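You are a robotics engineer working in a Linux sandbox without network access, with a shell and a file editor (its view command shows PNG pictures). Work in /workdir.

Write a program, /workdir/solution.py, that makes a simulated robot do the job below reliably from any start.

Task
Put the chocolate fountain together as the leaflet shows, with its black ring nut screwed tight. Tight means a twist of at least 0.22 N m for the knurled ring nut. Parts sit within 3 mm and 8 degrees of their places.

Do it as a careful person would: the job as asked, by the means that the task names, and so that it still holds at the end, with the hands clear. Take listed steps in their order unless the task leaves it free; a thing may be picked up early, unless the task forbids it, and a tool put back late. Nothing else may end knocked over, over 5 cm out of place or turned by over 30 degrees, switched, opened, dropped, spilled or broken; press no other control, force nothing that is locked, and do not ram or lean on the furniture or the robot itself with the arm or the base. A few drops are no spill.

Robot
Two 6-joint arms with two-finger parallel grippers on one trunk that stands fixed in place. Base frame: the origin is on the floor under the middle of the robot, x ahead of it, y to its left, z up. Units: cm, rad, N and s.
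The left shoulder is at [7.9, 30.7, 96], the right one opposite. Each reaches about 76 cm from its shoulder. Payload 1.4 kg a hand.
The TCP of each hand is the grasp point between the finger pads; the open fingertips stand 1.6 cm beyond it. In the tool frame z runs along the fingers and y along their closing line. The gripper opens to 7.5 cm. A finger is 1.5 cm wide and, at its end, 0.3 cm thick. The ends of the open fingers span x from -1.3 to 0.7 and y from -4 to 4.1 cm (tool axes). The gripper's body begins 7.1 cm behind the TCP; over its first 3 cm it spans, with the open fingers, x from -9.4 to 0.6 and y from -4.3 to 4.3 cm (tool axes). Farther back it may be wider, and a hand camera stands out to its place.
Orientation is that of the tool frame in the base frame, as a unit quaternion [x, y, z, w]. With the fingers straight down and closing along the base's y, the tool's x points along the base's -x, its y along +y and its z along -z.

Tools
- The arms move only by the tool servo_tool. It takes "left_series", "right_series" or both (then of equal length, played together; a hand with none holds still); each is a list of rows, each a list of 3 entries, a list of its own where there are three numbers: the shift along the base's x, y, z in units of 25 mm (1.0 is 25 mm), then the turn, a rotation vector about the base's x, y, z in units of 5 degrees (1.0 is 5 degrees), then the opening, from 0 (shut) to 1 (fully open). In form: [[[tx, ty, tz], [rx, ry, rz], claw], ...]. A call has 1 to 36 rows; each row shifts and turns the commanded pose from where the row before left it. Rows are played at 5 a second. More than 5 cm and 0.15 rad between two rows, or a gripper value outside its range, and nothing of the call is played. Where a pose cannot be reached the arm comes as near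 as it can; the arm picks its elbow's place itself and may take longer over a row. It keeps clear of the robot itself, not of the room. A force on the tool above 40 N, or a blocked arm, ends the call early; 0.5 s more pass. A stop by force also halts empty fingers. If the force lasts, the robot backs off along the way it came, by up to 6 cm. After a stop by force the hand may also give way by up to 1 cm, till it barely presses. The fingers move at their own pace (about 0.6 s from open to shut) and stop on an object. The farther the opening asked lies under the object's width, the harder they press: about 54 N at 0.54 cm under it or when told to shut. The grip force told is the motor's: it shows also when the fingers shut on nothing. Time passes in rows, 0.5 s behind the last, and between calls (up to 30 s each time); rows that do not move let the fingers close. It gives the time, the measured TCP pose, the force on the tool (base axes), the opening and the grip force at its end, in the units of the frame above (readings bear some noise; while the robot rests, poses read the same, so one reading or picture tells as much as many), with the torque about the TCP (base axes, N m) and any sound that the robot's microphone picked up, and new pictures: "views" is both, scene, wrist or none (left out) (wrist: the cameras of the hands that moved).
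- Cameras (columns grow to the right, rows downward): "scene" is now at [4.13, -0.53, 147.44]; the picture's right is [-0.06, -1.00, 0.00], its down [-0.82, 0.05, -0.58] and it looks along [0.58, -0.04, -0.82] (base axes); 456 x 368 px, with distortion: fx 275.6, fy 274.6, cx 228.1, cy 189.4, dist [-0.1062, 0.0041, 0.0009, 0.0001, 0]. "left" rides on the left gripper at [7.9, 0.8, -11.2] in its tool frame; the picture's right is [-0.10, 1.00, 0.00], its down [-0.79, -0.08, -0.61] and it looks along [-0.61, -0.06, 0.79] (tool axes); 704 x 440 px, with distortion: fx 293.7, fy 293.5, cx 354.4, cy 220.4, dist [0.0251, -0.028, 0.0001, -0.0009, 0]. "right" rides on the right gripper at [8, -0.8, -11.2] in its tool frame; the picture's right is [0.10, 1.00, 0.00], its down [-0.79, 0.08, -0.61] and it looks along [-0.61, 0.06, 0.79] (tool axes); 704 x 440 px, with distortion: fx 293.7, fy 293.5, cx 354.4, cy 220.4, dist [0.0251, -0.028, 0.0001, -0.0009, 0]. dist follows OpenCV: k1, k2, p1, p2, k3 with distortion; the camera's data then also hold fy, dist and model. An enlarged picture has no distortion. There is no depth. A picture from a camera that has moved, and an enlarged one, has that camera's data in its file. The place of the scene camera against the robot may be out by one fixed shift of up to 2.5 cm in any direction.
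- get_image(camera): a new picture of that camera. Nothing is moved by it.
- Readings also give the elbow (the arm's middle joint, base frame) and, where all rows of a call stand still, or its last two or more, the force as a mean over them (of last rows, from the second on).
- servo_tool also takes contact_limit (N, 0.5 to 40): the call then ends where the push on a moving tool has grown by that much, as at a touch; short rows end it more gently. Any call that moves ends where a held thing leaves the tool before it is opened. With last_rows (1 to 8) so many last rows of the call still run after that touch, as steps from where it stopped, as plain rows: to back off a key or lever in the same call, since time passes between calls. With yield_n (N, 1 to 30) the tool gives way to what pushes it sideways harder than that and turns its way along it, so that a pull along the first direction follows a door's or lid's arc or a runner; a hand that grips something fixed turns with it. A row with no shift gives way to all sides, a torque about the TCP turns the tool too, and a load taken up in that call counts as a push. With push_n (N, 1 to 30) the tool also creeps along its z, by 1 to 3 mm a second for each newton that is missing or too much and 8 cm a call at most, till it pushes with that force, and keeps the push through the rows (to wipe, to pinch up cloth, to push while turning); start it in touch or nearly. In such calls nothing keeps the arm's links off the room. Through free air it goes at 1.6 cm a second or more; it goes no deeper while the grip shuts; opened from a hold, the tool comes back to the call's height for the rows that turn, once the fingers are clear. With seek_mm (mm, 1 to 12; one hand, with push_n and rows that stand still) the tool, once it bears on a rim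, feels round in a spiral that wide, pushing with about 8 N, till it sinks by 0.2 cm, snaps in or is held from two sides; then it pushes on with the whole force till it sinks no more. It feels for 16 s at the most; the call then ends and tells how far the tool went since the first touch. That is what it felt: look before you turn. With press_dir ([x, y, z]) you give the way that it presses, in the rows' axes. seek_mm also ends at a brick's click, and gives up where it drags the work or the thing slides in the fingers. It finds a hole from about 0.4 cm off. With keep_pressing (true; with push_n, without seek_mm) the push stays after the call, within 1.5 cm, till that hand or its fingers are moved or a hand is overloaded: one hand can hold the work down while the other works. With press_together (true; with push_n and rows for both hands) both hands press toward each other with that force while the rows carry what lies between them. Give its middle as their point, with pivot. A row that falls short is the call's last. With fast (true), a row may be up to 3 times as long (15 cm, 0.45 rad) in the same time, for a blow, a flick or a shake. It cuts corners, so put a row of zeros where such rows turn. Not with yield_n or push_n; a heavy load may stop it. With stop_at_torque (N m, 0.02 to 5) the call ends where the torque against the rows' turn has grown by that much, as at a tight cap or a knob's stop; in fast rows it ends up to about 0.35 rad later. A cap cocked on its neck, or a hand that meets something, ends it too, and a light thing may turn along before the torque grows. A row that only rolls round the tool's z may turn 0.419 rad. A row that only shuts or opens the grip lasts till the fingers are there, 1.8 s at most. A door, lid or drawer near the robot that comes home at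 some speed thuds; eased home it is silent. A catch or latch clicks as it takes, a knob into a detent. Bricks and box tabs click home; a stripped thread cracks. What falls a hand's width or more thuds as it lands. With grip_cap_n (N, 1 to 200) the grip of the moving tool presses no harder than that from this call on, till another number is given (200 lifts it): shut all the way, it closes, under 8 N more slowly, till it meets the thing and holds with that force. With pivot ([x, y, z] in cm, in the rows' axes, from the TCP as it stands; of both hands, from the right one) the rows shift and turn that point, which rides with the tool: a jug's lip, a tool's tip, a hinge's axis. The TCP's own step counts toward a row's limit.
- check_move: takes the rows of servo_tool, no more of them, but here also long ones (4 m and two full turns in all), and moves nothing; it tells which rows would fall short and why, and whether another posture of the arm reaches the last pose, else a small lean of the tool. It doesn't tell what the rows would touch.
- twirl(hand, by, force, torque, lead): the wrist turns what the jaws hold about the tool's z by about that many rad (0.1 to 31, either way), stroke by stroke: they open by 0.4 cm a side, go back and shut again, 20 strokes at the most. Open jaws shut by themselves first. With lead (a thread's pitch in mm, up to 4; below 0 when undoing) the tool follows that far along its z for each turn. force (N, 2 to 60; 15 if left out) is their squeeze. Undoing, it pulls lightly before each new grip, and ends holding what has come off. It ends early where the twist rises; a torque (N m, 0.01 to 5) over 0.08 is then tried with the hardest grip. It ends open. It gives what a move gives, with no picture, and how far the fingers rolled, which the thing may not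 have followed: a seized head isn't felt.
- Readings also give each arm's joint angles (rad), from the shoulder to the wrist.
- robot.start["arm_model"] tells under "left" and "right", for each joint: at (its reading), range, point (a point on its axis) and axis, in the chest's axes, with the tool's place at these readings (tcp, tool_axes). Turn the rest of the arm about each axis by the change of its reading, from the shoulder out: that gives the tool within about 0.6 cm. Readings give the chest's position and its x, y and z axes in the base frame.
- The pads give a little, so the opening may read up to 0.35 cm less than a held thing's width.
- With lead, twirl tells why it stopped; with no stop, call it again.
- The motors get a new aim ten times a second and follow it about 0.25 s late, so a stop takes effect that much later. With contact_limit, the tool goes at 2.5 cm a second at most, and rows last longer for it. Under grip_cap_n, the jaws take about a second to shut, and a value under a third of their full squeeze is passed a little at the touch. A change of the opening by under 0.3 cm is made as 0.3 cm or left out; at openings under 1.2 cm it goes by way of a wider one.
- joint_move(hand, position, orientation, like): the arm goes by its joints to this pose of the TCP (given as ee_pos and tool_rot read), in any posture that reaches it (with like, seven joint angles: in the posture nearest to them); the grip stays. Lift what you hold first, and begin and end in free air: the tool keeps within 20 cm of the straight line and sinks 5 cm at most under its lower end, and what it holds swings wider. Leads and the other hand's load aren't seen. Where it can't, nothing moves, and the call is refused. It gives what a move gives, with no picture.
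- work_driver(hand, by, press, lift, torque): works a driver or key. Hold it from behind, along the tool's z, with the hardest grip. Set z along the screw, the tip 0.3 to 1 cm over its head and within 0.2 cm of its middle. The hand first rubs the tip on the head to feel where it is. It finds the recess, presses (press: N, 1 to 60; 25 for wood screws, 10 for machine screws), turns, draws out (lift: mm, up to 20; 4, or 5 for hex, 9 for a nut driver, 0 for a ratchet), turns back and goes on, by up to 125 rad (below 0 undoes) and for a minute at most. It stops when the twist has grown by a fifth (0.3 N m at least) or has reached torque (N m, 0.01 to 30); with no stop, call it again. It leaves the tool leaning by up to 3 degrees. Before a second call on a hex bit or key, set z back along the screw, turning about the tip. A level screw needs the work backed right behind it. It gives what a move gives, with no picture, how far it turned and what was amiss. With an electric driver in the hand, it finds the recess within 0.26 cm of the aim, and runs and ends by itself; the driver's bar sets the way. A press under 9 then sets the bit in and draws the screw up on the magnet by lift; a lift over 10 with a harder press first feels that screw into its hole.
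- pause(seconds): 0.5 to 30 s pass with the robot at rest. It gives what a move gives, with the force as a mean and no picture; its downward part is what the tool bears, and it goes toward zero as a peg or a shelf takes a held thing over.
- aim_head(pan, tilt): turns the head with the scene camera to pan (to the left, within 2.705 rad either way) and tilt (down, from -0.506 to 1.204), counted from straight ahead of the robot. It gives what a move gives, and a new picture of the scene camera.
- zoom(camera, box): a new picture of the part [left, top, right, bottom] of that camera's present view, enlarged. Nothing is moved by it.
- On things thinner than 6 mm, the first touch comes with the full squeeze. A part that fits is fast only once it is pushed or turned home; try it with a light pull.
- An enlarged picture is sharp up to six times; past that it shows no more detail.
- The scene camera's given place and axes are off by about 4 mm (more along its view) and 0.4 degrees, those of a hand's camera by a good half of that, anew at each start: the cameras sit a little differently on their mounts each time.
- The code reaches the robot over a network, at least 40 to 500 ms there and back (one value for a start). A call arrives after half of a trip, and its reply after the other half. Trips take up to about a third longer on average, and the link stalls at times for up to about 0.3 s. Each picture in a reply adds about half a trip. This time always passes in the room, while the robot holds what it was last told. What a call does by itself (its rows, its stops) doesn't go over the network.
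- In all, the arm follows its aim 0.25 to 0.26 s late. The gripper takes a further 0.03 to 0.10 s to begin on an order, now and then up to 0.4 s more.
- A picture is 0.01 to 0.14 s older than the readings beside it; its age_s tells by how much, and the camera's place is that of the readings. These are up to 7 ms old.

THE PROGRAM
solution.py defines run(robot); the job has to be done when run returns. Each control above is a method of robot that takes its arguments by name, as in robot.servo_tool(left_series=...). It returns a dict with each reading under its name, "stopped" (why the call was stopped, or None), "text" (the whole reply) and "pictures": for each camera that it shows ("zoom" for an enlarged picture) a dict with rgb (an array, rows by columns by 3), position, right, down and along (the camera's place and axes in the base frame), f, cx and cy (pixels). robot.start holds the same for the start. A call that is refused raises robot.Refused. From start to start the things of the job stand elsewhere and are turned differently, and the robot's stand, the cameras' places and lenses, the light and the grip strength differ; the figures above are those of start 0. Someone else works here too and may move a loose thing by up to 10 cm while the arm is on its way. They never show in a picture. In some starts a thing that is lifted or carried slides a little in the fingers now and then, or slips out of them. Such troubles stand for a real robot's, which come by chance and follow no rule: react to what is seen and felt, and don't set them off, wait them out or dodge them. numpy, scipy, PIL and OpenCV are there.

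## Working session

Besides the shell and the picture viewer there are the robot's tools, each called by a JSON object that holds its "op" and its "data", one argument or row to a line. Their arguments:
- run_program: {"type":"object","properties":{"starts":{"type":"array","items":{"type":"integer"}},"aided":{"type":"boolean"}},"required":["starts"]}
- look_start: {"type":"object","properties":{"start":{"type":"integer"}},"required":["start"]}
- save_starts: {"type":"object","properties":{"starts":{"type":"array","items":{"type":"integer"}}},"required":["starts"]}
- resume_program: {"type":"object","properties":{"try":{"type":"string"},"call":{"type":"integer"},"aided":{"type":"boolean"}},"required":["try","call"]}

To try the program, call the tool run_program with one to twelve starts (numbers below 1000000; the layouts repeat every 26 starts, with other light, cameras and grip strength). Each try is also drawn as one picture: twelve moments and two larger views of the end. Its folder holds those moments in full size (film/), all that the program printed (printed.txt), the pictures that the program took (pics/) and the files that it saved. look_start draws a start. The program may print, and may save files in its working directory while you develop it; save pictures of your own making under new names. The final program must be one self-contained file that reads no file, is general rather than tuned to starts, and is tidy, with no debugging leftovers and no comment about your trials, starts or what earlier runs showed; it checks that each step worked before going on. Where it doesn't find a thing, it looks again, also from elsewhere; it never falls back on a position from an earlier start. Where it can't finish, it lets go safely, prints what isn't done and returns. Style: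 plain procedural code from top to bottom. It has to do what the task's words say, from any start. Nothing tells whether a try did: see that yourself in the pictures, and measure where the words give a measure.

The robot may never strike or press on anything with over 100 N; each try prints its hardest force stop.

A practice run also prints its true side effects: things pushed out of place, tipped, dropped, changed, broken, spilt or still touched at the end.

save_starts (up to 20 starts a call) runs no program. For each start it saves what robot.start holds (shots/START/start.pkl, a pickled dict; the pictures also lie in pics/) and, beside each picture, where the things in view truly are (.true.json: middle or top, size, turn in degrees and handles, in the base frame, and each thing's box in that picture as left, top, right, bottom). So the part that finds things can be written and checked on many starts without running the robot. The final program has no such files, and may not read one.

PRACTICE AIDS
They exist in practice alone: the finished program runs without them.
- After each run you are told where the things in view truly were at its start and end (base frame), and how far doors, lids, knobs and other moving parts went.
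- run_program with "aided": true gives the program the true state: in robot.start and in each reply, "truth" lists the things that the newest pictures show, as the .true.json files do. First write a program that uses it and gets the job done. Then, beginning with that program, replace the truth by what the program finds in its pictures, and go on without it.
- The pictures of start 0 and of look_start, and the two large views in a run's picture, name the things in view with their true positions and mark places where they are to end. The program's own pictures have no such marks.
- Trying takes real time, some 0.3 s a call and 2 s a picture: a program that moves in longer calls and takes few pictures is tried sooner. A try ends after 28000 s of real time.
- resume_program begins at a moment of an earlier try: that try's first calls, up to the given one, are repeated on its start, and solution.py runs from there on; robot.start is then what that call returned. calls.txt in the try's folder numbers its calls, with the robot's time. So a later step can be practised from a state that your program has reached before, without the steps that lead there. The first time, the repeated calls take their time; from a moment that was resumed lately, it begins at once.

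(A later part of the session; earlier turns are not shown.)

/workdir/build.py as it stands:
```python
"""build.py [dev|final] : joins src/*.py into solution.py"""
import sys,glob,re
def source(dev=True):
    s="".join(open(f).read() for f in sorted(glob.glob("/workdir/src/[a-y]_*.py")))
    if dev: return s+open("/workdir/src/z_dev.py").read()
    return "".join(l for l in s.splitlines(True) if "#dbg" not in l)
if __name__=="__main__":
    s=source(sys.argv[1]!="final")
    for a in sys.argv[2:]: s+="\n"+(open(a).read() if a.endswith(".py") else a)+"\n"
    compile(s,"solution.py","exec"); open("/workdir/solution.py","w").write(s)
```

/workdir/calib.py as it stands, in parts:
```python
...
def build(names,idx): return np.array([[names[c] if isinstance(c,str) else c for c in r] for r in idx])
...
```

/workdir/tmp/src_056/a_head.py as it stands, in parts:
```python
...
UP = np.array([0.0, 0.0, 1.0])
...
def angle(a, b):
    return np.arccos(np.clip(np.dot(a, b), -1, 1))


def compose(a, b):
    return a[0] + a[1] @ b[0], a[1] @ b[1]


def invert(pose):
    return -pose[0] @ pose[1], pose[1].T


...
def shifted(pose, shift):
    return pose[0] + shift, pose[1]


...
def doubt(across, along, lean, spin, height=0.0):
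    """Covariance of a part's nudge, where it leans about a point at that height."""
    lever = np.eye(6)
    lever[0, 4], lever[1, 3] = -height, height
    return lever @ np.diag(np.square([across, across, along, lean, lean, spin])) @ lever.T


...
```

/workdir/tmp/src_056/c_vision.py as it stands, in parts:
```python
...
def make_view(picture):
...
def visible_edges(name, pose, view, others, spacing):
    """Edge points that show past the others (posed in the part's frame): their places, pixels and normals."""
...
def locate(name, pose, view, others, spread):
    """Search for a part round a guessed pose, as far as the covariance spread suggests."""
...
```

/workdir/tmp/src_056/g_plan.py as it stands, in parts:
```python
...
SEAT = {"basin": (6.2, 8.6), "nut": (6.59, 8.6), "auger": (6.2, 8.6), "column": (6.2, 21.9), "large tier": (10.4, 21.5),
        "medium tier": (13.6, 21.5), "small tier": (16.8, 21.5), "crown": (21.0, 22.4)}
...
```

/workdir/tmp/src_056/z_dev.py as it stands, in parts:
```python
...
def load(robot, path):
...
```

{"op": "run_program", "data": {
  "starts": [156,157,158,159,160,161,162,163,164,165,166,167]
}}

```text
start 156: the program ran to its end; ended at 1512 s after 1028 calls; force stops 0; side effects: none; picture: runs/057_start156/film.png
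truly, at the start (base frame, cm): fountain base middle [45.9, -1.3, 78.3], turned -111.0 degrees; fountain basin middle [59.4, 28.8, 76.7], turned -88.0 degrees; fountain auger middle [57.4, -37.9, 82.8], turned -86.0 degrees; fountain column middle [77.2, -35.1, 82.1], turned -124.0 degrees; large fountain tier middle [63.4, -21.5, 77.1], turned -3.0 degrees; medium fountain tier middle [44.2, -26.1, 77.1], turned 12.0 degrees; small fountain tier middle [40.4, -41.6, 76.8], turned 161.0 degrees; fountain crown middle [44.8, 37.3, 76.6], turned 21.0 degrees; knurled ring nut middle [40.1, 20.8, 75.8], turned 113.0 degrees; green peg board middle [55.4, -30.5, 75.3], turned -86.0 degrees; green draining board middle [54.6, 28.7, 74.5], turned -88.0 degrees
truly, at the end (base frame, cm): fountain base middle [45.9, -1.2, 78.3], turned -112.0 degrees; fountain basin middle [46.3, -1.4, 81.9], turned -129.0 degrees; fountain auger middle [46.2, -1.3, 88.0], turned 4.0 degrees; fountain column middle [46.2, -1.4, 88.3], turned -88.0 degrees; large fountain tier middle [46.1, -1.5, 86.5], turned 47.0 degrees; medium fountain tier middle [46.1, -1.4, 89.7], turned 42.0 degrees; small fountain tier middle [40.4, -41.6, 76.8], turned 161.0 degrees; fountain crown middle [44.8, 37.3, 76.6], turned 21.0 degrees; knurled ring nut middle [46.2, -1.3, 81.4], turned 85.0 degrees
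small tier: the base is not to be seen
small tier: the base is not to be seen
small tier: the base is not to be seen
small tier: the base is not to be seen
small tier: the base is not to be seen
small tier: the base is not to be seen
small tier: the base is not to be seen
small tier: the base is not to be seen
Stopped, giving up on the small tier. Not done: put the small tier on, put the crown on, check the finished fountain

start 157: the program ran to its end; ended at 1097 s after 643 calls; force stops 0; side effects: none; picture: runs/057_start157/film.png
truly, at the start (base frame, cm): fountain base middle [49.4, 19.4, 78.3], turned 3.0 degrees; fountain basin middle [49.3, 44.7, 76.7], turned -85.0 degrees; fountain auger middle [45.6, -19.6, 82.8], turned -96.0 degrees; fountain column middle [62.5, -13.4, 82.1], turned 155.0 degrees; large fountain tier middle [53.2, -0.3, 77.1], turned 2.0 degrees; medium fountain tier middle [34.2, -2.6, 77.1], turned -38.0 degrees; small fountain tier middle [33.4, -21.1, 77.1], turned -101.0 degrees; fountain crown middle [31.5, 54.5, 76.6], turned 167.0 degrees; knurled ring nut middle [34.3, 33.0, 75.8], turned 13.0 degrees; green peg board middle [44.8, -12.0, 75.3], turned -96.0 degrees; green draining board middle [44.5, 44.4, 74.5], turned -85.0 degrees
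truly, at the end (base frame, cm): fountain base middle [49.4, 19.4, 78.3], turned 3.0 degrees; fountain basin middle [49.4, 19.7, 81.9], turned -123.0 degrees; fountain auger middle [49.4, 19.7, 88.0], turned -58.0 degrees; fountain column middle [49.4, 19.7, 88.3], turned -173.0 degrees; large fountain tier middle [49.4, 19.7, 86.5], turned 21.0 degrees; medium fountain tier middle [49.4, 19.8, 89.7], turned -2.0 degrees; small fountain tier middle [49.4, 19.7, 92.9], turned -52.0 degrees; fountain crown middle [49.4, 19.7, 96.6], turned 99.0 degrees; knurled ring nut middle [49.4, 19.7, 81.4], turned -11.0 degrees; green draining board middle [44.5, 44.4, 74.5], turned -85.0 degrees
The fountain is together and its nut is tight.

start 158: the program ran to its end; ended at 1074 s after 623 calls; force stops 0; side effects: none; picture: runs/057_start158/film.png
truly, at the start (base frame, cm): fountain base middle [49.0, 10.1, 78.3], turned -61.0 degrees; fountain basin middle [59.9, 36.3, 76.7], turned 28.0 degrees; fountain auger middle [56.8, -29.0, 82.8], turned -94.0 degrees; fountain column middle [70.3, -24.3, 83.1], turned -175.0 degrees; large fountain tier middle [66.7, -12.5, 77.1], turned -94.0 degrees; medium fountain tier middle [46.2, -9.8, 77.1], turned 85.0 degrees; small fountain tier middle [39.3, -28.4, 76.9], turned 146.0 degrees; fountain crown middle [40.7, 44.9, 76.6], turned -126.0 degrees; knurled ring nut middle [43.4, 33.1, 75.8], turned 77.0 degrees; green peg board middle [55.8, -21.4, 75.3], turned -94.0 degrees; green draining board middle [56.3, 39.7, 74.5], turned -79.0 degrees
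truly, at the end (base frame, cm): fountain base middle [49.0, 10.1, 78.3], turned -61.0 degrees; fountain basin middle [49.3, 10.2, 81.9], turned -2.0 degrees; fountain auger middle [49.3, 10.3, 88.0], turned -56.0 degrees; fountain column middle [49.3, 10.3, 88.3], turned -137.0 degrees; large fountain tier middle [49.2, 10.3, 86.5], turned -75.0 degrees; medium fountain tier middle [49.3, 10.3, 89.7], turned 105.0 degrees; small fountain tier middle [49.2, 10.3, 92.9], turned -155.0 degrees; fountain crown middle [49.2, 10.3, 96.6], turned -174.0 degrees; knurled ring nut middle [49.3, 10.3, 81.4], turned 41.0 degrees
The fountain is together and its nut is tight.

start 159: the program ran to its end; ended at 1130 s after 643 calls; force stops 0; side effects: none; picture: runs/057_start159/film.png
truly, at the start (base frame, cm): fountain base middle [34.5, 7.3, 78.3], turned 117.0 degrees; fountain basin middle [46.7, 31.0, 76.7], turned -63.0 degrees; fountain auger middle [43.2, -34.1, 82.8], turned -96.0 degrees; fountain column middle [57.7, -7.3, 82.1], turned -168.0 degrees; large fountain tier middle [54.5, -27.6, 77.1], turned 166.0 degrees; medium fountain tier middle [28.0, -15.3, 76.8], turned 11.0 degrees; small fountain tier middle [31.4, -32.7, 77.1], turned 95.0 degrees; fountain crown middle [29.2, 46.9, 76.1], turned 29.0 degrees; knurled ring nut middle [26.9, 26.3, 75.8], turned 129.0 degrees; green peg board middle [42.4, -26.5, 75.3], turned -96.0 degrees; green draining board middle [41.1, 32.5, 74.5], turned -90.0 degrees
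truly, at the end (base frame, cm): fountain base middle [34.6, 7.3, 78.3], turned 117.0 degrees; fountain basin middle [34.3, 7.3, 81.9], turned -106.0 degrees; fountain auger middle [34.3, 7.2, 88.0], turned -7.0 degrees; fountain column middle [34.3, 7.2, 88.3], turned -140.0 degrees; large fountain tier middle [34.4, 7.2, 86.5], turned -141.0 degrees; medium fountain tier middle [34.4, 7.2, 89.7], turned -36.0 degrees; small fountain tier middle [34.3, 7.3, 92.9], turned -140.0 degrees; fountain crown middle [34.4, 7.2, 96.6], turned -82.0 degrees; knurled ring nut middle [34.3, 7.2, 81.4], turned 151.0 degrees
medium tier: the left camera does not find the medium tier
The fountain is together and its nut is tight.

start 160: the program ran to its end; ended at 1078 s after 648 calls; force stops 0; side effects: none; picture: runs/057_start160/film.png
truly, at the start (base frame, cm): fountain base middle [41.1, -2.2, 78.3], turned -104.0 degrees; fountain basin middle [44.8, 19.2, 76.7], turned -95.0 degrees; fountain auger middle [41.7, -34.8, 82.8], turned -92.0 degrees; fountain column middle [60.9, -34.2, 82.1], turned -152.0 degrees; large fountain tier middle [52.9, -21.1, 77.1], turned -110.0 degrees; medium fountain tier middle [27.1, -21.7, 77.1], turned 145.0 degrees; small fountain tier middle [30.4, -40.4, 76.9], turned 125.0 degrees; fountain crown middle [29.9, 39.3, 76.6], turned -125.0 degrees; knurled ring nut middle [25.9, 17.6, 75.4], turned 43.0 degrees; green peg board middle [40.5, -27.3, 75.3], turned -92.0 degrees; green draining board middle [42.5, 27.5, 74.5], turned -95.0 degrees
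truly, at the end (base frame, cm): fountain base middle [41.0, -2.0, 78.3], turned -111.0 degrees; fountain basin middle [41.3, -2.1, 81.9], turned -117.0 degrees; fountain auger middle [41.3, -2.1, 88.0], turned -48.0 degrees; fountain column middle [41.3, -2.1, 88.3], turned -106.0 degrees; large fountain tier middle [41.2, -2.0, 86.5], turned -83.0 degrees; medium fountain tier middle [41.3, -2.1, 89.7], turned -178.0 degrees; small fountain tier middle [41.3, -2.1, 92.9], turned -119.0 degrees; fountain crown middle [41.3, -2.0, 96.6], turned 115.0 degrees; knurled ring nut middle [41.3, -2.1, 81.4], turned -39.0 degrees
The fountain is together and its nut is tight.

start 161: the program ran to its end; ended at 1034 s after 665 calls; force stops 0; side effects: none; picture: runs/057_start161/film.png
truly, at the start (base frame, cm): fountain base middle [36.4, 16.0, 78.3], turned 84.0 degrees; fountain basin middle [46.9, 46.3, 76.7], turned -11.0 degrees; fountain auger middle [42.6, -20.0, 82.8], turned -90.0 degrees; fountain column middle [59.0, -7.0, 82.1], turned 106.0 degrees; large fountain tier middle [48.6, -7.5, 77.1], turned -90.0 degrees; medium fountain tier middle [28.9, 0.7, 76.8], turned 78.0 degrees; small fountain tier middle [33.5, -23.2, 77.1], turned -78.0 degrees; fountain crown middle [24.8, 49.8, 76.2], turned 84.0 degrees; knurled ring nut middle [27.4, 36.2, 75.7], turned -172.0 degrees; green peg board middle [41.1, -12.5, 75.3], turned -90.0 degrees; green draining board middle [42.2, 42.7, 74.5], turned -84.0 degrees
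truly, at the end (base frame, cm): fountain base middle [36.4, 16.0, 78.3], turned 84.0 degrees; fountain basin middle [36.1, 16.1, 81.9], turned -59.0 degrees; fountain auger middle [36.1, 16.1, 88.0], turned -39.0 degrees; fountain column middle [36.1, 16.1, 88.3], turned 140.0 degrees; large fountain tier middle [36.1, 16.1, 86.5], turned -60.0 degrees; medium fountain tier middle [36.1, 16.1, 89.7], turned 61.0 degrees; small fountain tier middle [36.1, 16.0, 92.9], turned -40.0 degrees; fountain crown middle [36.1, 16.1, 96.6], turned -44.0 degrees; knurled ring nut middle [36.1, 16.1, 81.4], turned -138.0 degrees; green draining board middle [42.2, 42.7, 74.5], turned -84.0 degrees
The fountain is together and its nut is tight.

start 162: the program ran to its end; ended at 1127 s after 738 calls; force stops 0; side effects: none; picture: runs/057_start162/film.png
truly, at the start (base frame, cm): fountain base middle [40.2, -1.5, 78.3], turned -61.0 degrees; fountain basin middle [51.2, 32.5, 76.7], turned 137.0 degrees; fountain auger middle [47.6, -35.0, 82.8], turned -90.0 degrees; fountain column middle [74.2, -27.6, 82.1], turned 49.0 degrees; large fountain tier middle [62.0, -14.2, 76.7], turned 90.0 degrees; medium fountain tier middle [46.6, -19.3, 77.1], turned -173.0 degrees; small fountain tier middle [40.3, -31.1, 77.1], turned 87.0 degrees; fountain crown middle [33.3, 32.5, 76.6], turned -161.0 degrees; knurled ring nut middle [32.5, 16.8, 75.4], turned -30.0 degrees; green peg board middle [46.1, -27.5, 75.3], turned -90.0 degrees; green draining board middle [46.5, 30.2, 74.5], turned -87.0 degrees
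truly, at the end (base frame, cm): fountain base middle [40.3, -1.5, 78.3], turned -62.0 degrees; fountain basin middle [40.5, -1.3, 81.9], turned 93.0 degrees; fountain auger middle [40.5, -1.3, 88.0], turned -6.0 degrees; fountain column middle [40.5, -1.3, 88.3], turned 84.0 degrees; large fountain tier middle [40.6, -1.3, 86.5], turned 79.0 degrees; medium fountain tier middle [40.5, -1.4, 89.7], turned -148.0 degrees; small fountain tier middle [40.6, -1.4, 92.9], turned 101.0 degrees; fountain crown middle [40.5, -1.4, 96.6], turned 162.0 degrees; knurled ring nut middle [40.5, -1.3, 81.4], turned -55.0 degrees
crown: the left camera does not find the crown
The fountain is together and its nut is tight.

start 163: the program ran to its end; ended at 980 s after 650 calls; force stops 0; side effects: none; picture: runs/057_start163/film.png
truly, at the start (base frame, cm): fountain base middle [50.3, 20.3, 78.3], turned -14.0 degrees; fountain basin middle [59.5, 47.0, 76.7], turned -169.0 degrees; fountain auger middle [56.1, -13.1, 82.8], turned -87.0 degrees; fountain column middle [64.6, -12.7, 83.1], turned -87.0 degrees; large fountain tier middle [66.2, -0.9, 77.1], turned -150.0 degrees; medium fountain tier middle [40.1, 2.3, 77.0], turned -119.0 degrees; small fountain tier middle [41.1, -11.1, 77.1], turned 101.0 degrees; fountain crown middle [39.7, 61.5, 76.1], turned 50.0 degrees; knurled ring nut middle [41.2, 40.1, 75.8], turned -50.0 degrees; green peg board middle [54.3, -5.7, 75.3], turned -87.0 degrees; green draining board middle [54.1, 48.6, 74.5], turned -83.0 degrees
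truly, at the end (base frame, cm): fountain base middle [50.3, 20.4, 78.3], turned -14.0 degrees; fountain basin middle [50.4, 20.6, 81.9], turned 151.0 degrees; fountain auger middle [50.4, 20.7, 88.0], turned -15.0 degrees; fountain column middle [50.4, 20.6, 88.3], turned -86.0 degrees; large fountain tier middle [50.4, 20.6, 86.5], turned -136.0 degrees; medium fountain tier middle [50.5, 20.6, 89.7], turned -59.0 degrees; small fountain tier middle [50.5, 20.7, 92.9], turned 135.0 degrees; fountain crown middle [50.4, 20.6, 96.6], turned -17.0 degrees; knurled ring nut middle [50.4, 20.7, 81.4], turned -84.0 degrees
The fountain is together and its nut is tight.

start 164: the program ran to its end; ended at 1018 s after 634 calls; force stops 0; side effects: none; picture: runs/057_start164/film.png
truly, at the start (base frame, cm): fountain base middle [48.8, 6.4, 78.3], turned 88.0 degrees; fountain basin middle [53.3, 42.3, 76.7], turned -160.0 degrees; fountain auger middle [44.9, -28.9, 82.8], turned -88.0 degrees; fountain column middle [58.1, -29.0, 83.1], turned -109.0 degrees; large fountain tier middle [59.2, -10.2, 76.7], turned -94.0 degrees; medium fountain tier middle [31.4, -9.7, 76.9], turned -88.0 degrees; small fountain tier middle [37.0, -32.5, 77.1], turned -163.0 degrees; fountain crown middle [34.2, 44.4, 76.2], turned 160.0 degrees; knurled ring nut middle [30.3, 28.8, 75.6], turned 89.0 degrees; green peg board middle [43.1, -21.5, 75.3], turned -88.0 degrees; green draining board middle [47.9, 32.0, 74.5], turned -107.0 degrees
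truly, at the end (base frame, cm): fountain base middle [48.9, 6.5, 78.3], turned 86.0 degrees; fountain basin middle [48.5, 6.5, 81.9], turned 149.0 degrees; fountain auger middle [48.6, 6.6, 88.0], turned -35.0 degrees; fountain column middle [48.6, 6.6, 88.3], turned -73.0 degrees; large fountain tier middle [48.7, 6.6, 86.5], turned -73.0 degrees; medium fountain tier middle [48.7, 6.6, 89.7], turned -130.0 degrees; small fountain tier middle [48.6, 6.6, 92.9], turned -163.0 degrees; fountain crown middle [48.6, 6.6, 96.6], turned 33.0 degrees; knurled ring nut middle [48.6, 6.5, 81.4], turned -47.0 degrees
The fountain is together and its nut is tight.

start 165: the program ran to its end; ended at 1195 s after 707 calls; force stops 0; side effects: none; picture: runs/057_start165/film.png
truly, at the start (base frame, cm): fountain base middle [43.7, 11.8, 78.3], turned 37.0 degrees; fountain basin middle [46.6, 37.7, 76.7], turned -96.0 degrees; fountain auger middle [42.6, -25.0, 82.8], turned -90.0 degrees; fountain column middle [61.6, -18.0, 82.1], turned 99.0 degrees; large fountain tier middle [49.1, -8.4, 77.1], turned -14.0 degrees; medium fountain tier middle [34.3, -12.9, 77.1], turned 8.0 degrees; small fountain tier middle [27.1, -31.7, 76.7], turned 91.0 degrees; fountain crown middle [32.5, 50.8, 76.6], turned -52.0 degrees; knurled ring nut middle [25.0, 33.6, 75.5], turned -36.0 degrees; green peg board middle [41.1, -17.5, 75.3], turned -90.0 degrees; green draining board middle [41.8, 38.2, 74.5], turned -96.0 degrees
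truly, at the end (base frame, cm): fountain base middle [43.7, 11.9, 78.3], turned 36.0 degrees; fountain basin middle [43.6, 12.1, 81.9], turned -136.0 degrees; fountain auger middle [43.5, 12.1, 88.0], turned -23.0 degrees; fountain column middle [43.5, 12.1, 88.3], turned 129.0 degrees; large fountain tier middle [43.6, 12.1, 86.5], turned -6.0 degrees; medium fountain tier middle [43.6, 12.1, 89.7], turned 40.0 degrees; small fountain tier middle [43.5, 12.1, 92.9], turned -127.0 degrees; fountain crown middle [43.5, 12.1, 96.6], turned -150.0 degrees; knurled ring nut middle [43.5, 12.1, 81.4], turned 29.0 degrees; green draining board middle [41.8, 38.2, 74.5], turned -96.0 degrees
small tier: the left camera does not find the small tier
The fountain is together and its nut is tight.

start 166: the program ran to its end; ended at 1222 s after 665 calls; force stops 0; side effects: none; picture: runs/057_start166/film.png
truly, at the start (base frame, cm): fountain base middle [50.9, 17.5, 78.3], turned -14.0 degrees; fountain basin middle [55.0, 54.4, 76.7], turned -175.0 degrees; fountain auger middle [51.7, -18.2, 82.8], turned -90.0 degrees; fountain column middle [72.2, -20.7, 82.1], turned -91.0 degrees; large fountain tier middle [64.6, -2.4, 76.9], turned 47.0 degrees; medium fountain tier middle [38.9, -6.2, 77.1], turned -91.0 degrees; small fountain tier middle [35.5, -19.1, 77.1], turned 93.0 degrees; fountain crown middle [40.4, 43.6, 76.6], turned -144.0 degrees; knurled ring nut middle [57.2, 37.5, 75.8], turned 82.0 degrees; green peg board middle [50.2, -10.7, 75.3], turned -90.0 degrees; green draining board middle [51.2, 47.0, 74.5], turned -85.0 degrees
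truly, at the end (base frame, cm): fountain base middle [50.9, 17.5, 78.3], turned -14.0 degrees; fountain basin middle [50.9, 17.7, 81.9], turned 144.0 degrees; fountain auger middle [50.9, 17.8, 88.0], turned -17.0 degrees; fountain column middle [51.0, 17.8, 88.3], turned -52.0 degrees; large fountain tier middle [51.0, 17.8, 86.5], turned 69.0 degrees; medium fountain tier middle [51.0, 17.8, 89.7], turned -59.0 degrees; small fountain tier middle [51.0, 17.8, 92.9], turned 137.0 degrees; fountain crown middle [51.0, 17.8, 96.6], turned 179.0 degrees; knurled ring nut middle [50.9, 17.8, 81.4], turned 42.0 degrees
nut: the left camera does not find the nut
The fountain is together and its nut is tight.

start 167: the program ran to its end; ended at 990 s after 646 calls; force stops 0; side effects: none; picture: runs/057_start167/film.png
truly, at the start (base frame, cm): fountain base middle [56.1, 13.6, 78.3], turned 92.0 degrees; fountain basin middle [57.9, 37.9, 76.7], turned 78.0 degrees; fountain auger middle [51.4, -19.8, 82.8], turned -90.0 degrees; fountain column middle [76.6, -18.3, 82.1], turned 100.0 degrees; large fountain tier middle [63.9, -7.4, 77.1], turned 16.0 degrees; medium fountain tier middle [37.4, -1.1, 76.9], turned 139.0 degrees; small fountain tier middle [42.4, -16.8, 77.1], turned 101.0 degrees; fountain crown middle [43.5, 55.8, 76.3], turned -141.0 degrees; knurled ring nut middle [38.1, 37.7, 75.8], turned 162.0 degrees; green peg board middle [49.9, -12.3, 75.3], turned -90.0 degrees; green draining board middle [50.2, 43.3, 74.5], turned -77.0 degrees
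truly, at the end (base frame, cm): fountain base middle [56.2, 13.7, 78.3], turned 88.0 degrees; fountain basin middle [55.9, 13.8, 81.9], turned 47.0 degrees; fountain auger middle [55.9, 13.7, 88.0], turned -37.0 degrees; fountain column middle [56.0, 13.7, 88.3], turned 134.0 degrees; large fountain tier middle [56.0, 13.7, 86.5], turned 33.0 degrees; medium fountain tier middle [56.0, 13.7, 89.7], turned 167.0 degrees; small fountain tier middle [56.0, 13.8, 92.9], turned 131.0 degrees; fountain crown middle [56.0, 13.7, 96.6], turned 145.0 degrees; knurled ring nut middle [55.9, 13.7, 81.4], turned 120.0 degrees
The fountain is together and its nut is tight.
```

```bash
cd /workdir && ls runs/057_start156 && cat runs/057_start156/printed.txt && ls runs/057_start156/pics | wc -l && grep -n "aim_head" runs/057_start156/calls.txt | head -8; head -c 600 runs/057_start156/calls.txt
```

```text
calls.txt
film
film.png
pics
printed.txt
solution.py
small tier: the base is not to be seen
small tier: the base is not to be seen
small tier: the base is not to be seen
small tier: the base is not to be seen
small tier: the base is not to be seen
small tier: the base is not to be seen
small tier: the base is not to be seen
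small tier: the base is not to be seen
Stopped, giving up on the small tier. Not done: put the small tier on, put the crown on, check the finished fountain
1322
555:555 1077.4 s aim_head
566:566 1087.9 s aim_head
581:581 1101.1 s aim_head
593:593 1112.5 s aim_head
615:615 1132.1 s aim_head
626:626 1142.3 s aim_head
640:640 1154.2 s aim_head
652:652 1165.9 s aim_head
1 3.6 s servo_tool
2 7.3 s servo_tool
3 7.8 s zoom
4 8.4 s zoom
5 9.1 s zoom
6 9.8 s zoom
7 10.5 s zoom
8 11.1 s zoom
9 11.8 s zoom
10 12.4 s zoom
11 13.1 s zoom
12 13.8 s zoom
13 14.4 s zoom
14 15.1 s zoom
15 18.6 s zoom
16 19.6 s zoom
17 20.3 s zoom
18 21.0 s zoom
19 21.6 s zoom
20 22.3 s zoom
21 23.0 s zoom
22 23.6 s zoom
23 24.3 s zoom
24 24.9 s zoom
25 25.5 s zoom
26 26.2 s zoom
27 26.8 s zoom
28 27.5 s zoom
29 28.1 s zoom
30 28.8 s zoom
31 55.3 s zoom
32 56.1 s zoom
33 57.0 s zoom
34 57.8 s zoom
35 58.6 s zoom
36 59.6 s zoom
37 60.7 s zoom
38 61.6 s zoom
39 62.5 s zoom
40 68.6 s servo_to
```

View /workdir/runs/057_start156/film.png

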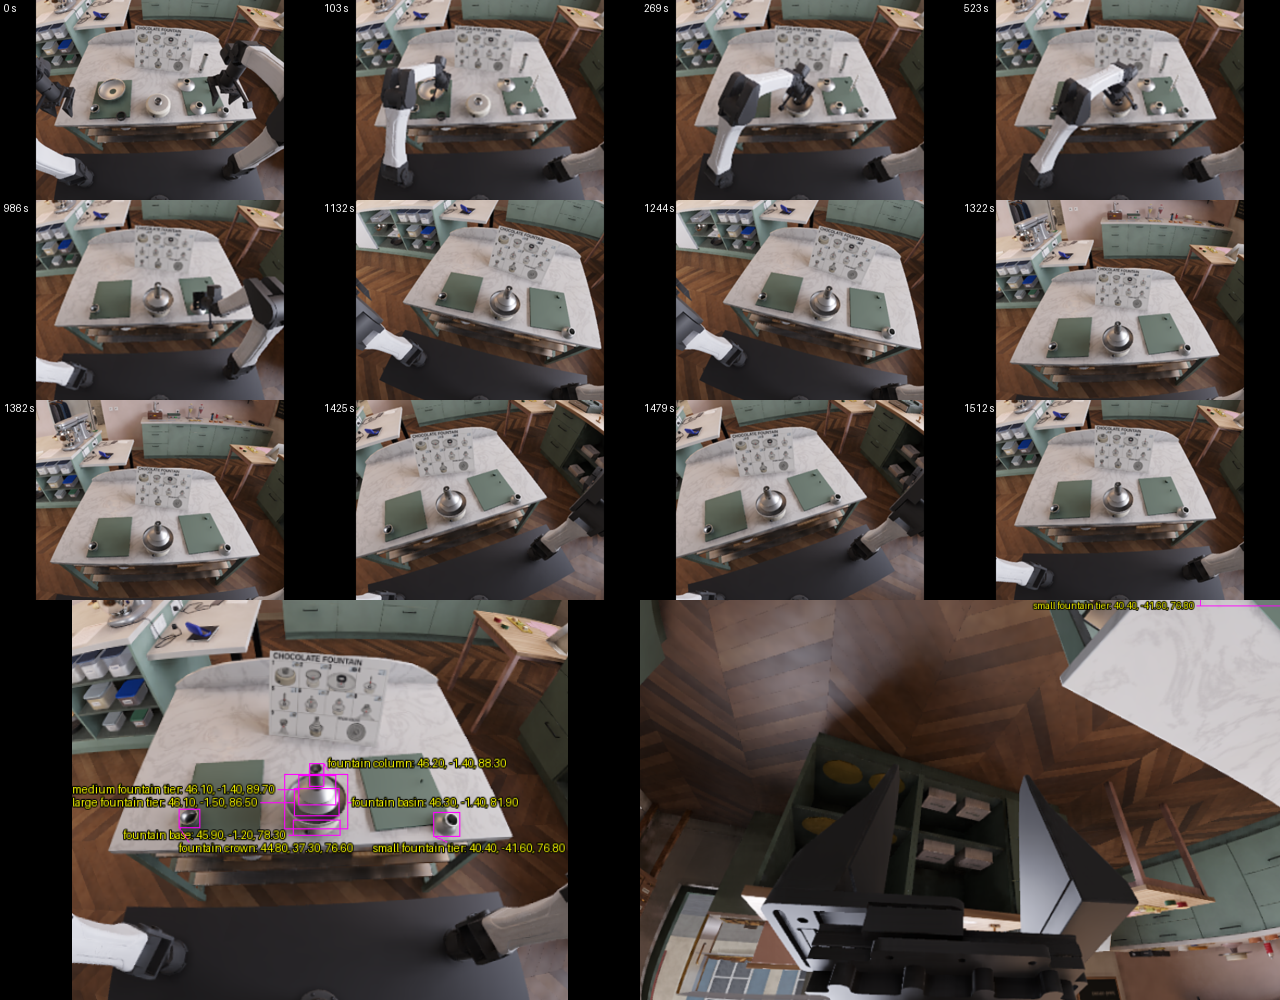

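```bash
cd /workdir && sed -n 530,558p runs/057_start156/calls.txt; ls runs/057_start156/pics | awk -F_ '$1>=535 && $1<=556' | grep -v json | head -40; ls runs/057_start156/pics | head -8; cat src/z_dev.py; cat mont.py rs.py
```

```text
530 1039.6 s servo_tool
531 1041.2 s servo_tool
532 1042.7 s servo_tool
533 1044.3 s servo_tool
534 1045.8 s servo_tool
535 1047.4 s servo_tool
536 1048.9 s servo_tool
537 1050.4 s servo_tool
538 1052.0 s servo_tool
539 1054.0 s servo_tool
540 1056.2 s servo_tool
541 1056.6 s zoom
542 1065.0 s servo_tool
543 1065.5 s zoom
544 1066.8 s zoom
545 1068.0 s zoom
546 1068.7 s zoom
547 1069.4 s zoom
548 1070.1 s zoom
549 1070.7 s zoom
550 1071.3 s zoom
551 1072.0 s zoom
552 1072.6 s zoom
553 1073.2 s zoom
554 1074.9 s zoom
555 1077.4 s aim_head
556 1078.0 s zoom
557 1078.7 s zoom
558 1079.3 s zoom
537_zoom.png
539_zoom.png
540_zoom.png
541_zoom.png
542_zoom.png
543_zoom.png
545_zoom.png
548_zoom.png
555_zoom.png
000_left.json
000_left.png
000_right.json
000_right.png
000_scene.json
000_scene.png
004_zoom.json
004_zoom.png


import os, pickle, time, traceback
NAMES = {"fountain base": "base", "fountain basin": "basin", "knurled ring nut": "nut", "fountain auger": "auger", "fountain column": "column",
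         "large fountain tier": "large tier", "medium fountain tier": "medium tier", "small fountain tier": "small tier", "fountain crown": "crown"}
DBG = dict(n=0, moves=False, truth={})


LOG = []


def log(*words, end="\n"):
    with open("log.txt", "a") as f:
        f.write(" ".join(str(w) for w in words) + end)


def note(job, *words):
    log("%5.0f" % job.reply["time_s"], *words)
    if words[0] == "TROUBLE":
        save(job, "t%d" % job.reply["time_s"])
    if words[0] in ("TROUBLE", "FINAL"):
        print("%5.0f" % job.reply["time_s"], *words)


def note_step(job, hand, name, goal, tag=""):
    t = twist_to(facing(goal, 0), facing(pose_of(job, name), 0))
    note(job, "   step" + tag, np.round(t[:3], 2).tolist(), "%.1fdeg" % np.degrees(np.hypot(*t[3:5])), job.reply.get(hand + "_mean force"))


def summary(job):
    print("sim %.0f s, looks %d" % (job.reply["time_s"], DBG["n"]))


def note_move(job, hand, last, rows):
    DBG["calls"] = DBG.get("calls", 0) + 1
    if DBG["moves"] or job.reply["stopped"]:
        e = twist_to(last, job.read[hand])
        note(job, "   move", hand[0], rows, np.round(job.read[hand][0] - last[0], 2), np.round(np.degrees(e[3:]), 1), job.reply[hand + "_contact_force"], job.reply["stopped"] or "")
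    for line in job.reply["text"].split("\n"):
        if not line.startswith(("time_s", "left_", "right_", "chest", "head", "left joints", "right joints")) and line.strip():
            note(job, "   TEXT", line[:200])


def note_grip(job, name, grip):
    real = invert(local_pose(job, name))
    real = compose(facing((np.zeros(3), np.eye(3)), heading_of(grip[1]) - heading_of(real[1])), real)
    note(job, "in hand", np.round(real[0] - grip[0], 2), np.round(np.degrees(turn_vector(real[1] @ grip[1].T)), 1))


def note_match(job, camera, name, view, match, others, ok):
    if not match["count"]:
        return
    key = id(view)
    if DBG.get("key") is not view:
        DBG["n"] += 1
        DBG["key"] = view
        im = (255 * (view["rgb"] / 255) ** 0.8).astype(np.uint8)[..., ::-1].copy()
        im[view["mask"] > 0] = im[view["mask"] > 0] * 0.75 + np.array([50, 0, 0])
        DBG["im"] = im
        os.makedirs("dbg", exist_ok=True)
        pickle.dump(dict(camera=camera, pose=view["pose"], focal=view["focal"], centre=view["centre"], rgb=cv2.imencode(".png", view["rgb"])[1], mask=cv2.imencode(".png", view["mask"])[1],
                         parts={n: pose_of(job, n) for n in job.anchor}, parent=dict(job.parent), name=name, guess=job.was, others=others), open("dbg/%03d.pkl" % DBG["n"], "wb"))
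        log("%5.0f" % job.reply["time_s"], "look %d %s:" % (DBG["n"], camera[0]), end="")
    else:
        log("          ", end="")
    for u in visible_edges(name, match["pose"], view, others, 8)[1]:
        cv2.circle(DBG["im"], (int(u[0] * 16), int(u[1] * 16)), 14, (0, 255, 0) if ok else (0, 0, 255), -1, cv2.LINE_AA, 4)
    os.makedirs("dbg", exist_ok=True)
    cv2.imwrite("dbg/%03d.jpg" % DBG["n"], DBG["im"])
    t = twist_to(job.was, match["pose"])
    log(" %s s%.2f n%d odd%.1f d%.2f %.1fdeg %s" % (name[:5], match["score"], match["count"], job.odd, np.linalg.norm(t[:3]), np.degrees(np.linalg.norm(t[3:5])), "" if ok else "REJECTED"))


def check_found(job):
    T = {NAMES[t["name"]]: t for t in job.robot.get_image(camera="scene").get("truth", []) if t["name"] in NAMES}
    E = {n: on_axis(pose_of(job, n), HEIGHT[n] / 2) - T[n]["centre"] for n in T if n in job.anchor}
    if E:
        m = np.median(list(E.values()), 0)
        note(job, "FOUND off", np.round(m, 1), *["%s %.1f%s" % (n[:5], np.linalg.norm(e - m), "/t%.0f-%d" % (np.degrees(angle(pose_of(job, n)[1][:, 2], UP)), T[n]["tilt"]) if T[n]["tilt"] or angle(pose_of(job, n)[1][:, 2], UP) > .03 else "") for n, e in E.items()])


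def save(job, tag):
    d = dict(vars(job))
    d.pop("robot")
    d["lens"] = {k: {a: b for a, b in v.items() if a not in ("image", "rgb")} for k, v in d["lens"].items()}
    pickle.dump(d, open("job_%s.pkl" % tag.replace(" ", ""), "wb"))
    note(job, "SAVED", tag)


def load(robot, path):
    job = SimpleNamespace(robot=robot, **pickle.load(open(path, "rb")))
    if "left_ee_pos" in robot.start:
        take_readings(job, robot.start)
    job.fumbled = getattr(job, "fumbled", None)
    job.failed_at = getattr(job, "failed_at", [])
    job.spots = [s[0] if isinstance(s, tuple) else s for s in job.spots]
    job.seen_at = getattr(job, "seen_at", dict(job.joints))
    return job


def truths(job):
    out = {NAMES[t["name"]]: t for t in job.robot.get_image(camera="scene")["truth"] if t["name"] in NAMES}
    note(job, "TRUTH", *["%s %s t%s y%s" % (n[:5], t["centre"], t["tilt"], t["yaw"]) for n, t in out.items() if n == "base" or job.parent[n]])
    return out


def rep(job, hand, tag, name="nut"):
    note(job, tag, "h %.3f" % heading_of(pose_of(job, hand)[1]), np.round(inward(seat_pose(job, name), pose_of(job, name)[0]), 2), job.reply.get(hand + "_mean force", job.reply[hand + "_contact_force"]), job.reply[hand + "_torque"], job.width[hand])
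import sys
from PIL import Image, ImageDraw
def mont(files, out, cols=2, scale=1.0, label=True):
    ims=[Image.open(f).convert("RGB") if isinstance(f,str) else Image.fromarray(f) for f in files]
    ims=[im.resize((int(im.width*scale),int(im.height*scale)),Image.LANCZOS) for im in ims]
    w=max(i.width for i in ims);h=max(i.height for i in ims)
    rows=(len(ims)+cols-1)//cols
    M=Image.new("RGB",(w*cols,h*rows))
    for k,im in enumerate(ims):
        M.paste(im,((k%cols)*w,(k//cols)*h))
        if label and isinstance(files[k],str):
            ImageDraw.Draw(M).text(((k%cols)*w+3,(k//cols)*h+3),"/".join(files[k].split("/")[-3:]),fill=(255,255,0))
    M.save(out)
if __name__=="__main__":
    mont(sys.argv[4:],sys.argv[1],int(sys.argv[2]),float(sys.argv[3]))
"""rs.py RUNDIR K : call number at which job_K was saved"""
import sys,re
d="runs/"+sys.argv[1]
for K in sys.argv[2:]:
    import pickle
    t=pickle.load(open(d+"/job_%s.pkl"%K,"rb"))["reply"]["time_s"]
    calls=[l.split() for l in open(d+"/calls.txt") if l[0].isdigit()]
    print(sys.argv[1],K,t,[c[0] for c in calls if abs(float(c[1])-t)<0.06 and c[3]!="zoom"])
```

```bash
cd /workdir && ls runs/057_start156/pics | grep png | awk -F_ '$1>=480 && $1<=640' | tr '\n' ' '; echo; ls runs/057_start156/pics | grep scene.png | head -5; cat runs/057_start156/pics/537_zoom.json; grep -c zoom runs/057_start156/calls.txt; head -545 runs/057_start156/calls.txt | grep -c zoom; sed -n 1,60p src/d_state.py | head -0; grep -n "#dbg" src/*.py | head -60
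```

```text
480_zoom.png 481_zoom.png 482_zoom.png 483_zoom.png 485_zoom.png 488_zoom.png 495_zoom.png 497_zoom.png 498_zoom.png 499_zoom.png 506_zoom.png 507_zoom.png 537_zoom.png 539_zoom.png 540_zoom.png 541_zoom.png 542_zoom.png 543_zoom.png 545_zoom.png 548_zoom.png 555_zoom.png 557_zoom.png 558_zoom.png 559_zoom.png 566_zoom.png 567_zoom.png 594_zoom.png 596_zoom.png 597_zoom.png 598_zoom.png 599_zoom.png 600_zoom.png 601_zoom.png 602_zoom.png 603_zoom.png 604_zoom.png 605_zoom.png 606_zoom.png 607_zoom.png 608_scene.png 609_zoom.png 610_zoom.png 611_zoom.png 612_zoom.png 613_zoom.png 614_zoom.png 615_zoom.png 616_zoom.png 617_zoom.png 618_zoom.png 619_scene.png 620_zoom.png 621_zoom.png 622_zoom.png 623_zoom.png 624_zoom.png 625_zoom.png 626_zoom.png 627_zoom.png 628_zoom.png 629_zoom.png 630_zoom.png 631_zoom.png 632_zoom.png 633_zoom.png 634_scene.png 635_zoom.png 636_zoom.png 637_zoom.png 638_zoom.png 639_zoom.png 640_zoom.png 
000_scene.png
1010_scene.png
1032_scene.png
1044_scene.png
1059_scene.png
{"position": [32.25, -11.63, 91.67], "right": [-0.5928, 0.8047, -0.0318], "down": [-0.0689, -0.0114, 0.9975], "along": [0.8024, 0.5936, 0.0622], "f": 714.2, "cx": 330.0, "cy": 536.5, "age_s": 0.042}626
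175
src/c_vision.py:85:                rgb=picture["rgb"],  #dbg
src/d_state.py:142:    job.odd = np.sqrt(surprise @ weight @ surprise)  #dbg
src/d_state.py:223:        job.odd, job.was = 0, pose_of(job, name)  #dbg
src/d_state.py:227:        note_match(job, camera, name, view, match, others, name in found)  #dbg
src/e_motion.py:49:        note_move(job, hand, last, len(rows))  #dbg
src/e_motion.py:151:    note(job, "travel", hand, "height %.0f short %.1f ends %.1f %.1f" % (height, short, *ends), "SIDESTEP" * int(_ > short))  #dbg
src/f_find.py:119:        note(job, "hits", *["%s %.2f (%.0f,%.0f t%.0f)" % (n[:5], s, *p[0][:2], np.degrees(angle(p[1][:, 2], UP))) for s, n, p in hits if s > 0.3][:12])  #dbg
src/f_find.py:134:        note(job, "base hit %.2f" % _, np.round(pose[0], 1))  #dbg
src/h_steps.py:104:    note(job, "TAKE", name, hand, "tilt %.2f heading %.2f" % (angle(grip[1][:, 2], -UP), heading), np.round(pose_of(job, name)[0], 1))  #dbg
src/h_steps.py:108:    note(job, "grip", job.width[hand], job.reply[hand + "_gripper_force"])  #dbg
src/h_steps.py:122:    note_grip(job, name, grip)  #dbg
src/h_steps.py:131:    note(job, "carry merit %.2f heading %.2f" % (worth, heading))  #dbg
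src/h_steps.py:144:            note(job, "off", np.round(inward(seat_pose(job, name), pose_of(job, name)[0]), 2))  #dbg
src/h_steps.py:167:        note_step(job, hand, name, goal)  #dbg
src/h_steps.py:200:            note_step(job, hand, "auger", goal, "w")  #dbg
src/h_steps.py:218:            note_step(job, hand, name, goal, "wiggle")  #dbg
src/h_steps.py:224:            note_step(job, hand, name, goal, "seek")  #dbg
src/h_steps.py:228:        note(job, "pressed %.2f at %.2f" % (pressed, height), "sank" if sank else "", job.reply.get(hand + "_mean force"))  #dbg
src/h_steps.py:237:    grip = invert(local_pose(job, name))  #dbg
src/h_steps.py:239:    note_grip(job, name, grip)  #dbg
src/h_steps.py:278:    note(job, "SEATED" if job.parent[name] == "base" else "loose", name, np.round(off[:3], 2), "%.1f deg" % np.degrees(np.hypot(*off[3:5])))  #dbg
src/h_steps.py:289:    note(job, "ASIDE", np.round(goal[0], 1), np.round(goal[1][:, 2], 2))  #dbg
src/h_steps.py:363:    note(job, "FLOOR %.2f pressed %.2f" % (error, pressed))  #dbg
src/h_steps.py:388:    rep(job, hand, "turn z %.2f lean %.1f" % (local_pose(job, "nut")[0][2] - SEAT["nut"][0], np.degrees(angle(local_pose(job, "nut")[1][:, 2], UP))))  #dbg
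src/h_steps.py:403:    note(job, "TWISTS", twists, "push %.1f" % push, job.reply[hand + "_mean force"])  #dbg
src/h_steps.py:418:    note(job, "SCREW", hand, "tilt %.2f range %.2f %.2f" % (angle(grip[1][:, 2], -UP), first, last))  #dbg
src/h_steps.py:424:        note(job, "shift", np.round(wander[:2], 2))  #dbg
src/h_steps.py:484:            note(job, "TROUBLE", traceback.format_exc()[-600:] if not isinstance(trouble, Trouble) else "")  #dbg
src/h_steps.py:493:    note(job, "FINAL", *["%s %.2f" % (n[:5], height_over(job, n, seat_pose(job, n))) for n in SEAT])  #dbg
src/h_steps.py:507:            save(job, "%d" % len(steps))  #dbg
src/h_steps.py:519:    summary(job)  #dbg
```

```bash
cd /workdir && P=runs/057_start156/pics; python mont.py tmp/m.png 3 0.55 $P/594_zoom.png $P/596_zoom.png $P/597_zoom.png $P/598_zoom.png $P/607_zoom.png $P/609_zoom.png; for i in 596 597 598 607; do cat $P/${i}_zoom.json; echo; done
```

```text
{"position": [3.74, -0.35, 147.03], "right": [-0.0415, -0.9991, 0.0], "down": [-0.843, 0.035, -0.5367], "along": [0.5362, -0.0223, -0.8438], "f": 1451.4, "cx": 246.7, "cy": 212.6, "age_s": 0.014}
{"position": [3.74, -0.35, 147.03], "right": [-0.0415, -0.9991, 0.0], "down": [-0.843, 0.035, -0.5367], "along": [0.5362, -0.0223, -0.8438], "f": 1240.4, "cx": 246.5, "cy": 214.0, "age_s": 0.026}
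{"position": [3.74, -0.35, 147.03], "right": [-0.0415, -0.9991, 0.0], "down": [-0.843, 0.035, -0.5367], "along": [0.5362, -0.0223, -0.8438], "f": 674.9, "cx": 475.6, "cy": 313.0, "age_s": 0.026}
{"position": [3.74, -0.35, 147.03], "right": [-0.0415, -0.9991, 0.0], "down": [-0.843, 0.035, -0.5367], "along": [0.5362, -0.0223, -0.8438], "f": 1173.9, "cx": 248.0, "cy": 212.7, "age_s": 0.036}
```

View /workdir/tmp/m.png

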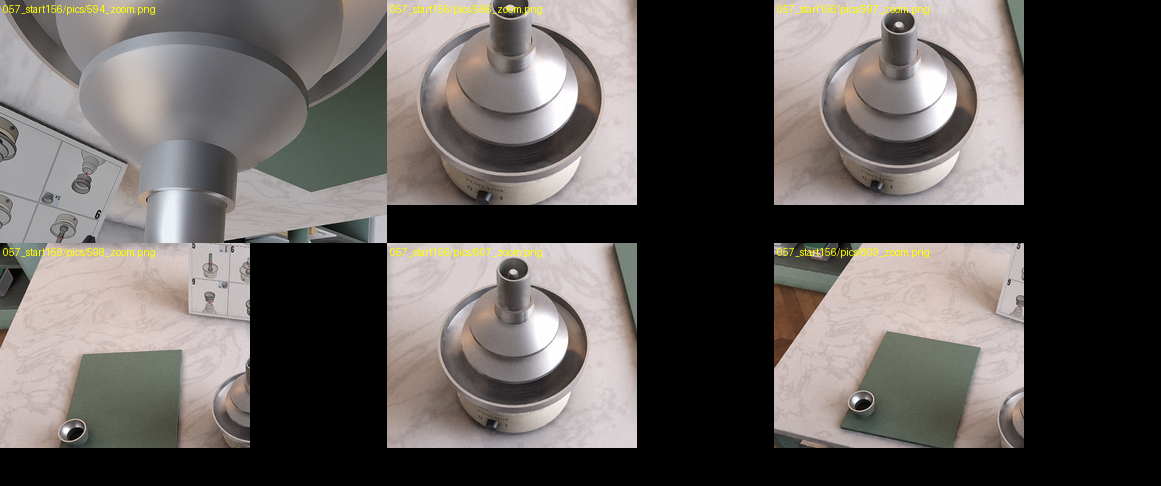

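```bash
cd /workdir && cat > t22.py <<'EOF'
import json, sys, numpy as np, cv2
import build
exec(build.source(False))
from PIL import Image
def pic(path):
    d = json.load(open(path + ".json")); d["rgb"] = np.array(Image.open(path + ".png").convert("RGB")); return d
P = "runs/057_start156/pics/"
base = np.array([46.2, -1.35, 74.0])
names = ["medium tier", "large tier", "column", "auger", "nut", "basin", "base"]
ims = []
for n in (596, 597, 607):
    p = pic(P + "%d_zoom" % n); view = make_view(p)
    poses = {k: (base + (SEAT[k][0] if k != "base" else 0) * UP, np.eye(3)) for k in names}
    # find the common shift from the basin
    m = locate("basin", poses["basin"], view, {k: compose(invert(poses["basin"]), v) for k, v in poses.items() if k != "basin"}, doubt(1, 1, .01, .003))
    sh = m["pose"][0] - poses["basin"][0]
    print(n, "basin first", round(m["score"], 2), m["count"], np.round(sh, 2))
    poses = {k: shifted(v, sh) for k, v in poses.items()}
    im = p["rgb"][..., ::-1].copy()
    for k in names:
        others = {o: compose(invert(poses[k]), v) for o, v in poses.items() if o != k}
        m = locate(k, poses[k], view, others, doubt(.2, .1, .01, .003))
        print("   ", k, round(m["score"], 2), m["count"], np.round(m["pose"][0] - poses[k][0], 2), round(np.degrees(angle(m["pose"][1][:, 2], UP)), 1))
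        if m["count"] and k in ("basin", "base"):
            for u in visible_edges(k, m["pose"], view, others, 8)[1]:
                cv2.circle(im, (int(u[0] * 16), int(u[1] * 16)), 14, (0, 255, 0), -1, cv2.LINE_AA, 4)
    ims.append(im)
cv2.imwrite("tmp/m.png", np.hstack(ims))
EOF
python t22.py
```

```text
596 basin first 0.8 398 [-0.06  0.37  1.02]
    medium tier 0.62 271 [-0.11 -0.12  0.02] 0.6
    large tier 0.7 165 [-0.17 -0.14  0.03] 0.6
    column 0.55 58 [ 0.05 -0.04 -0.03] 0.4
    auger 0.31 19 [ 0.02 -0.06 -0.  ] 0.2
    nut 0.0 0 [0. 0. 0.] 0.0
    basin 0.8 398 [-0. -0.  0.] 0.5
    base 0.33 26 [-0.07  0.03 -0.01] 0.1
597 basin first 0.79 393 [-0.08  0.36  1.06]
    medium tier 0.68 229 [-0.09 -0.12 -0.01] 0.6
    large tier 0.67 142 [-0.15 -0.14  0.  ] 0.6
    column 0.58 63 [-0.08 -0.08 -0.09] 0.6
    auger 0.29 16 [ 0.01 -0.07  0.  ] 0.2
    nut 0.0 0 [0. 0. 0.] 0.0
    basin 0.79 393 [-0.  0.  0.] 0.5
    base 0.29 25 [-0.02  0.1  -0.  ] 0.1
607 basin first 0.77 391 [-0.08  0.37  1.06]
    medium tier 0.64 210 [-0.1  -0.13  0.  ] 0.6
    large tier 0.66 129 [-0.14 -0.15 -0.  ] 0.5
    column 0.5 59 [-0.07 -0.04 -0.09] 0.6
    auger 0.35 16 [ 0.01 -0.07  0.  ] 0.2
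    nut 0.0 0 [0. 0. 0.] 0.0
    basin 0.77 391 [-0.  0.  0.] 0.5
    base 0.31 23 [-0.02  0.12 -0.  ] 0.2
```

View /workdir/tmp/m.png

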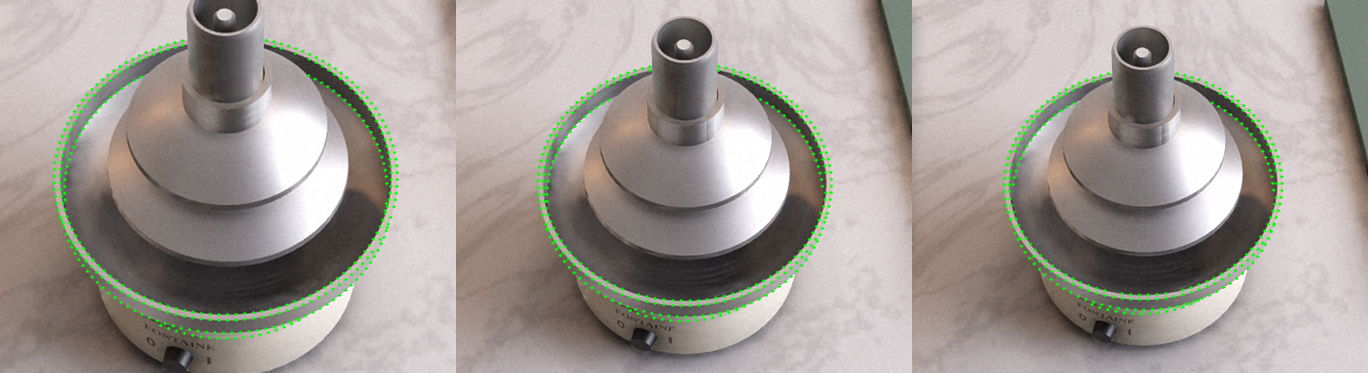

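```bash
cd /workdir && python build.py dev
```

```text
(no output)
```

{"op": "run_program", "data": {
  "starts": [156],
  "aided": true
}}

```text
start 156: the program ran to its end; ended at 1254 s after 637 calls; force stops 0; side effects: none; picture: runs/058_start156/film.png
truly, at the start (base frame, cm): fountain base middle [45.9, -1.3, 78.3], turned -111.0 degrees; fountain basin middle [59.4, 28.8, 76.7], turned -88.0 degrees; fountain auger middle [57.4, -37.9, 82.8], turned -86.0 degrees; fountain column middle [77.2, -35.1, 82.1], turned -124.0 degrees; large fountain tier middle [63.4, -21.5, 77.1], turned -3.0 degrees; medium fountain tier middle [44.2, -26.1, 77.1], turned 12.0 degrees; small fountain tier middle [40.4, -41.6, 76.8], turned 161.0 degrees; fountain crown middle [44.8, 37.3, 76.6], turned 21.0 degrees; knurled ring nut middle [40.1, 20.8, 75.8], turned 113.0 degrees; green peg board middle [55.4, -30.5, 75.3], turned -86.0 degrees; green draining board middle [54.6, 28.7, 74.5], turned -88.0 degrees
truly, at the end (base frame, cm): fountain base middle [45.9, -1.3, 78.3], turned -112.0 degrees; fountain basin middle [46.2, -1.3, 81.9], turned -129.0 degrees; fountain auger middle [46.2, -1.4, 88.0], turned 8.0 degrees; fountain column middle [46.2, -1.3, 88.3], turned -88.0 degrees; large fountain tier middle [46.2, -1.3, 86.5], turned 47.0 degrees; medium fountain tier middle [46.3, -1.3, 89.7], turned 45.0 degrees; small fountain tier middle [46.3, -1.3, 92.9], turned -88.0 degrees; fountain crown middle [46.2, -1.4, 96.6], turned -27.0 degrees; knurled ring nut middle [46.2, -1.4, 81.4], turned 84.0 degrees
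 1250 FINAL basin -0.03 nut 0.01 auger 0.01 colum 0.02 large -0.03 mediu -0.06 small -0.06 crown -0.02
The fountain is together and its nut is tight.
sim 1250 s, looks 177
```

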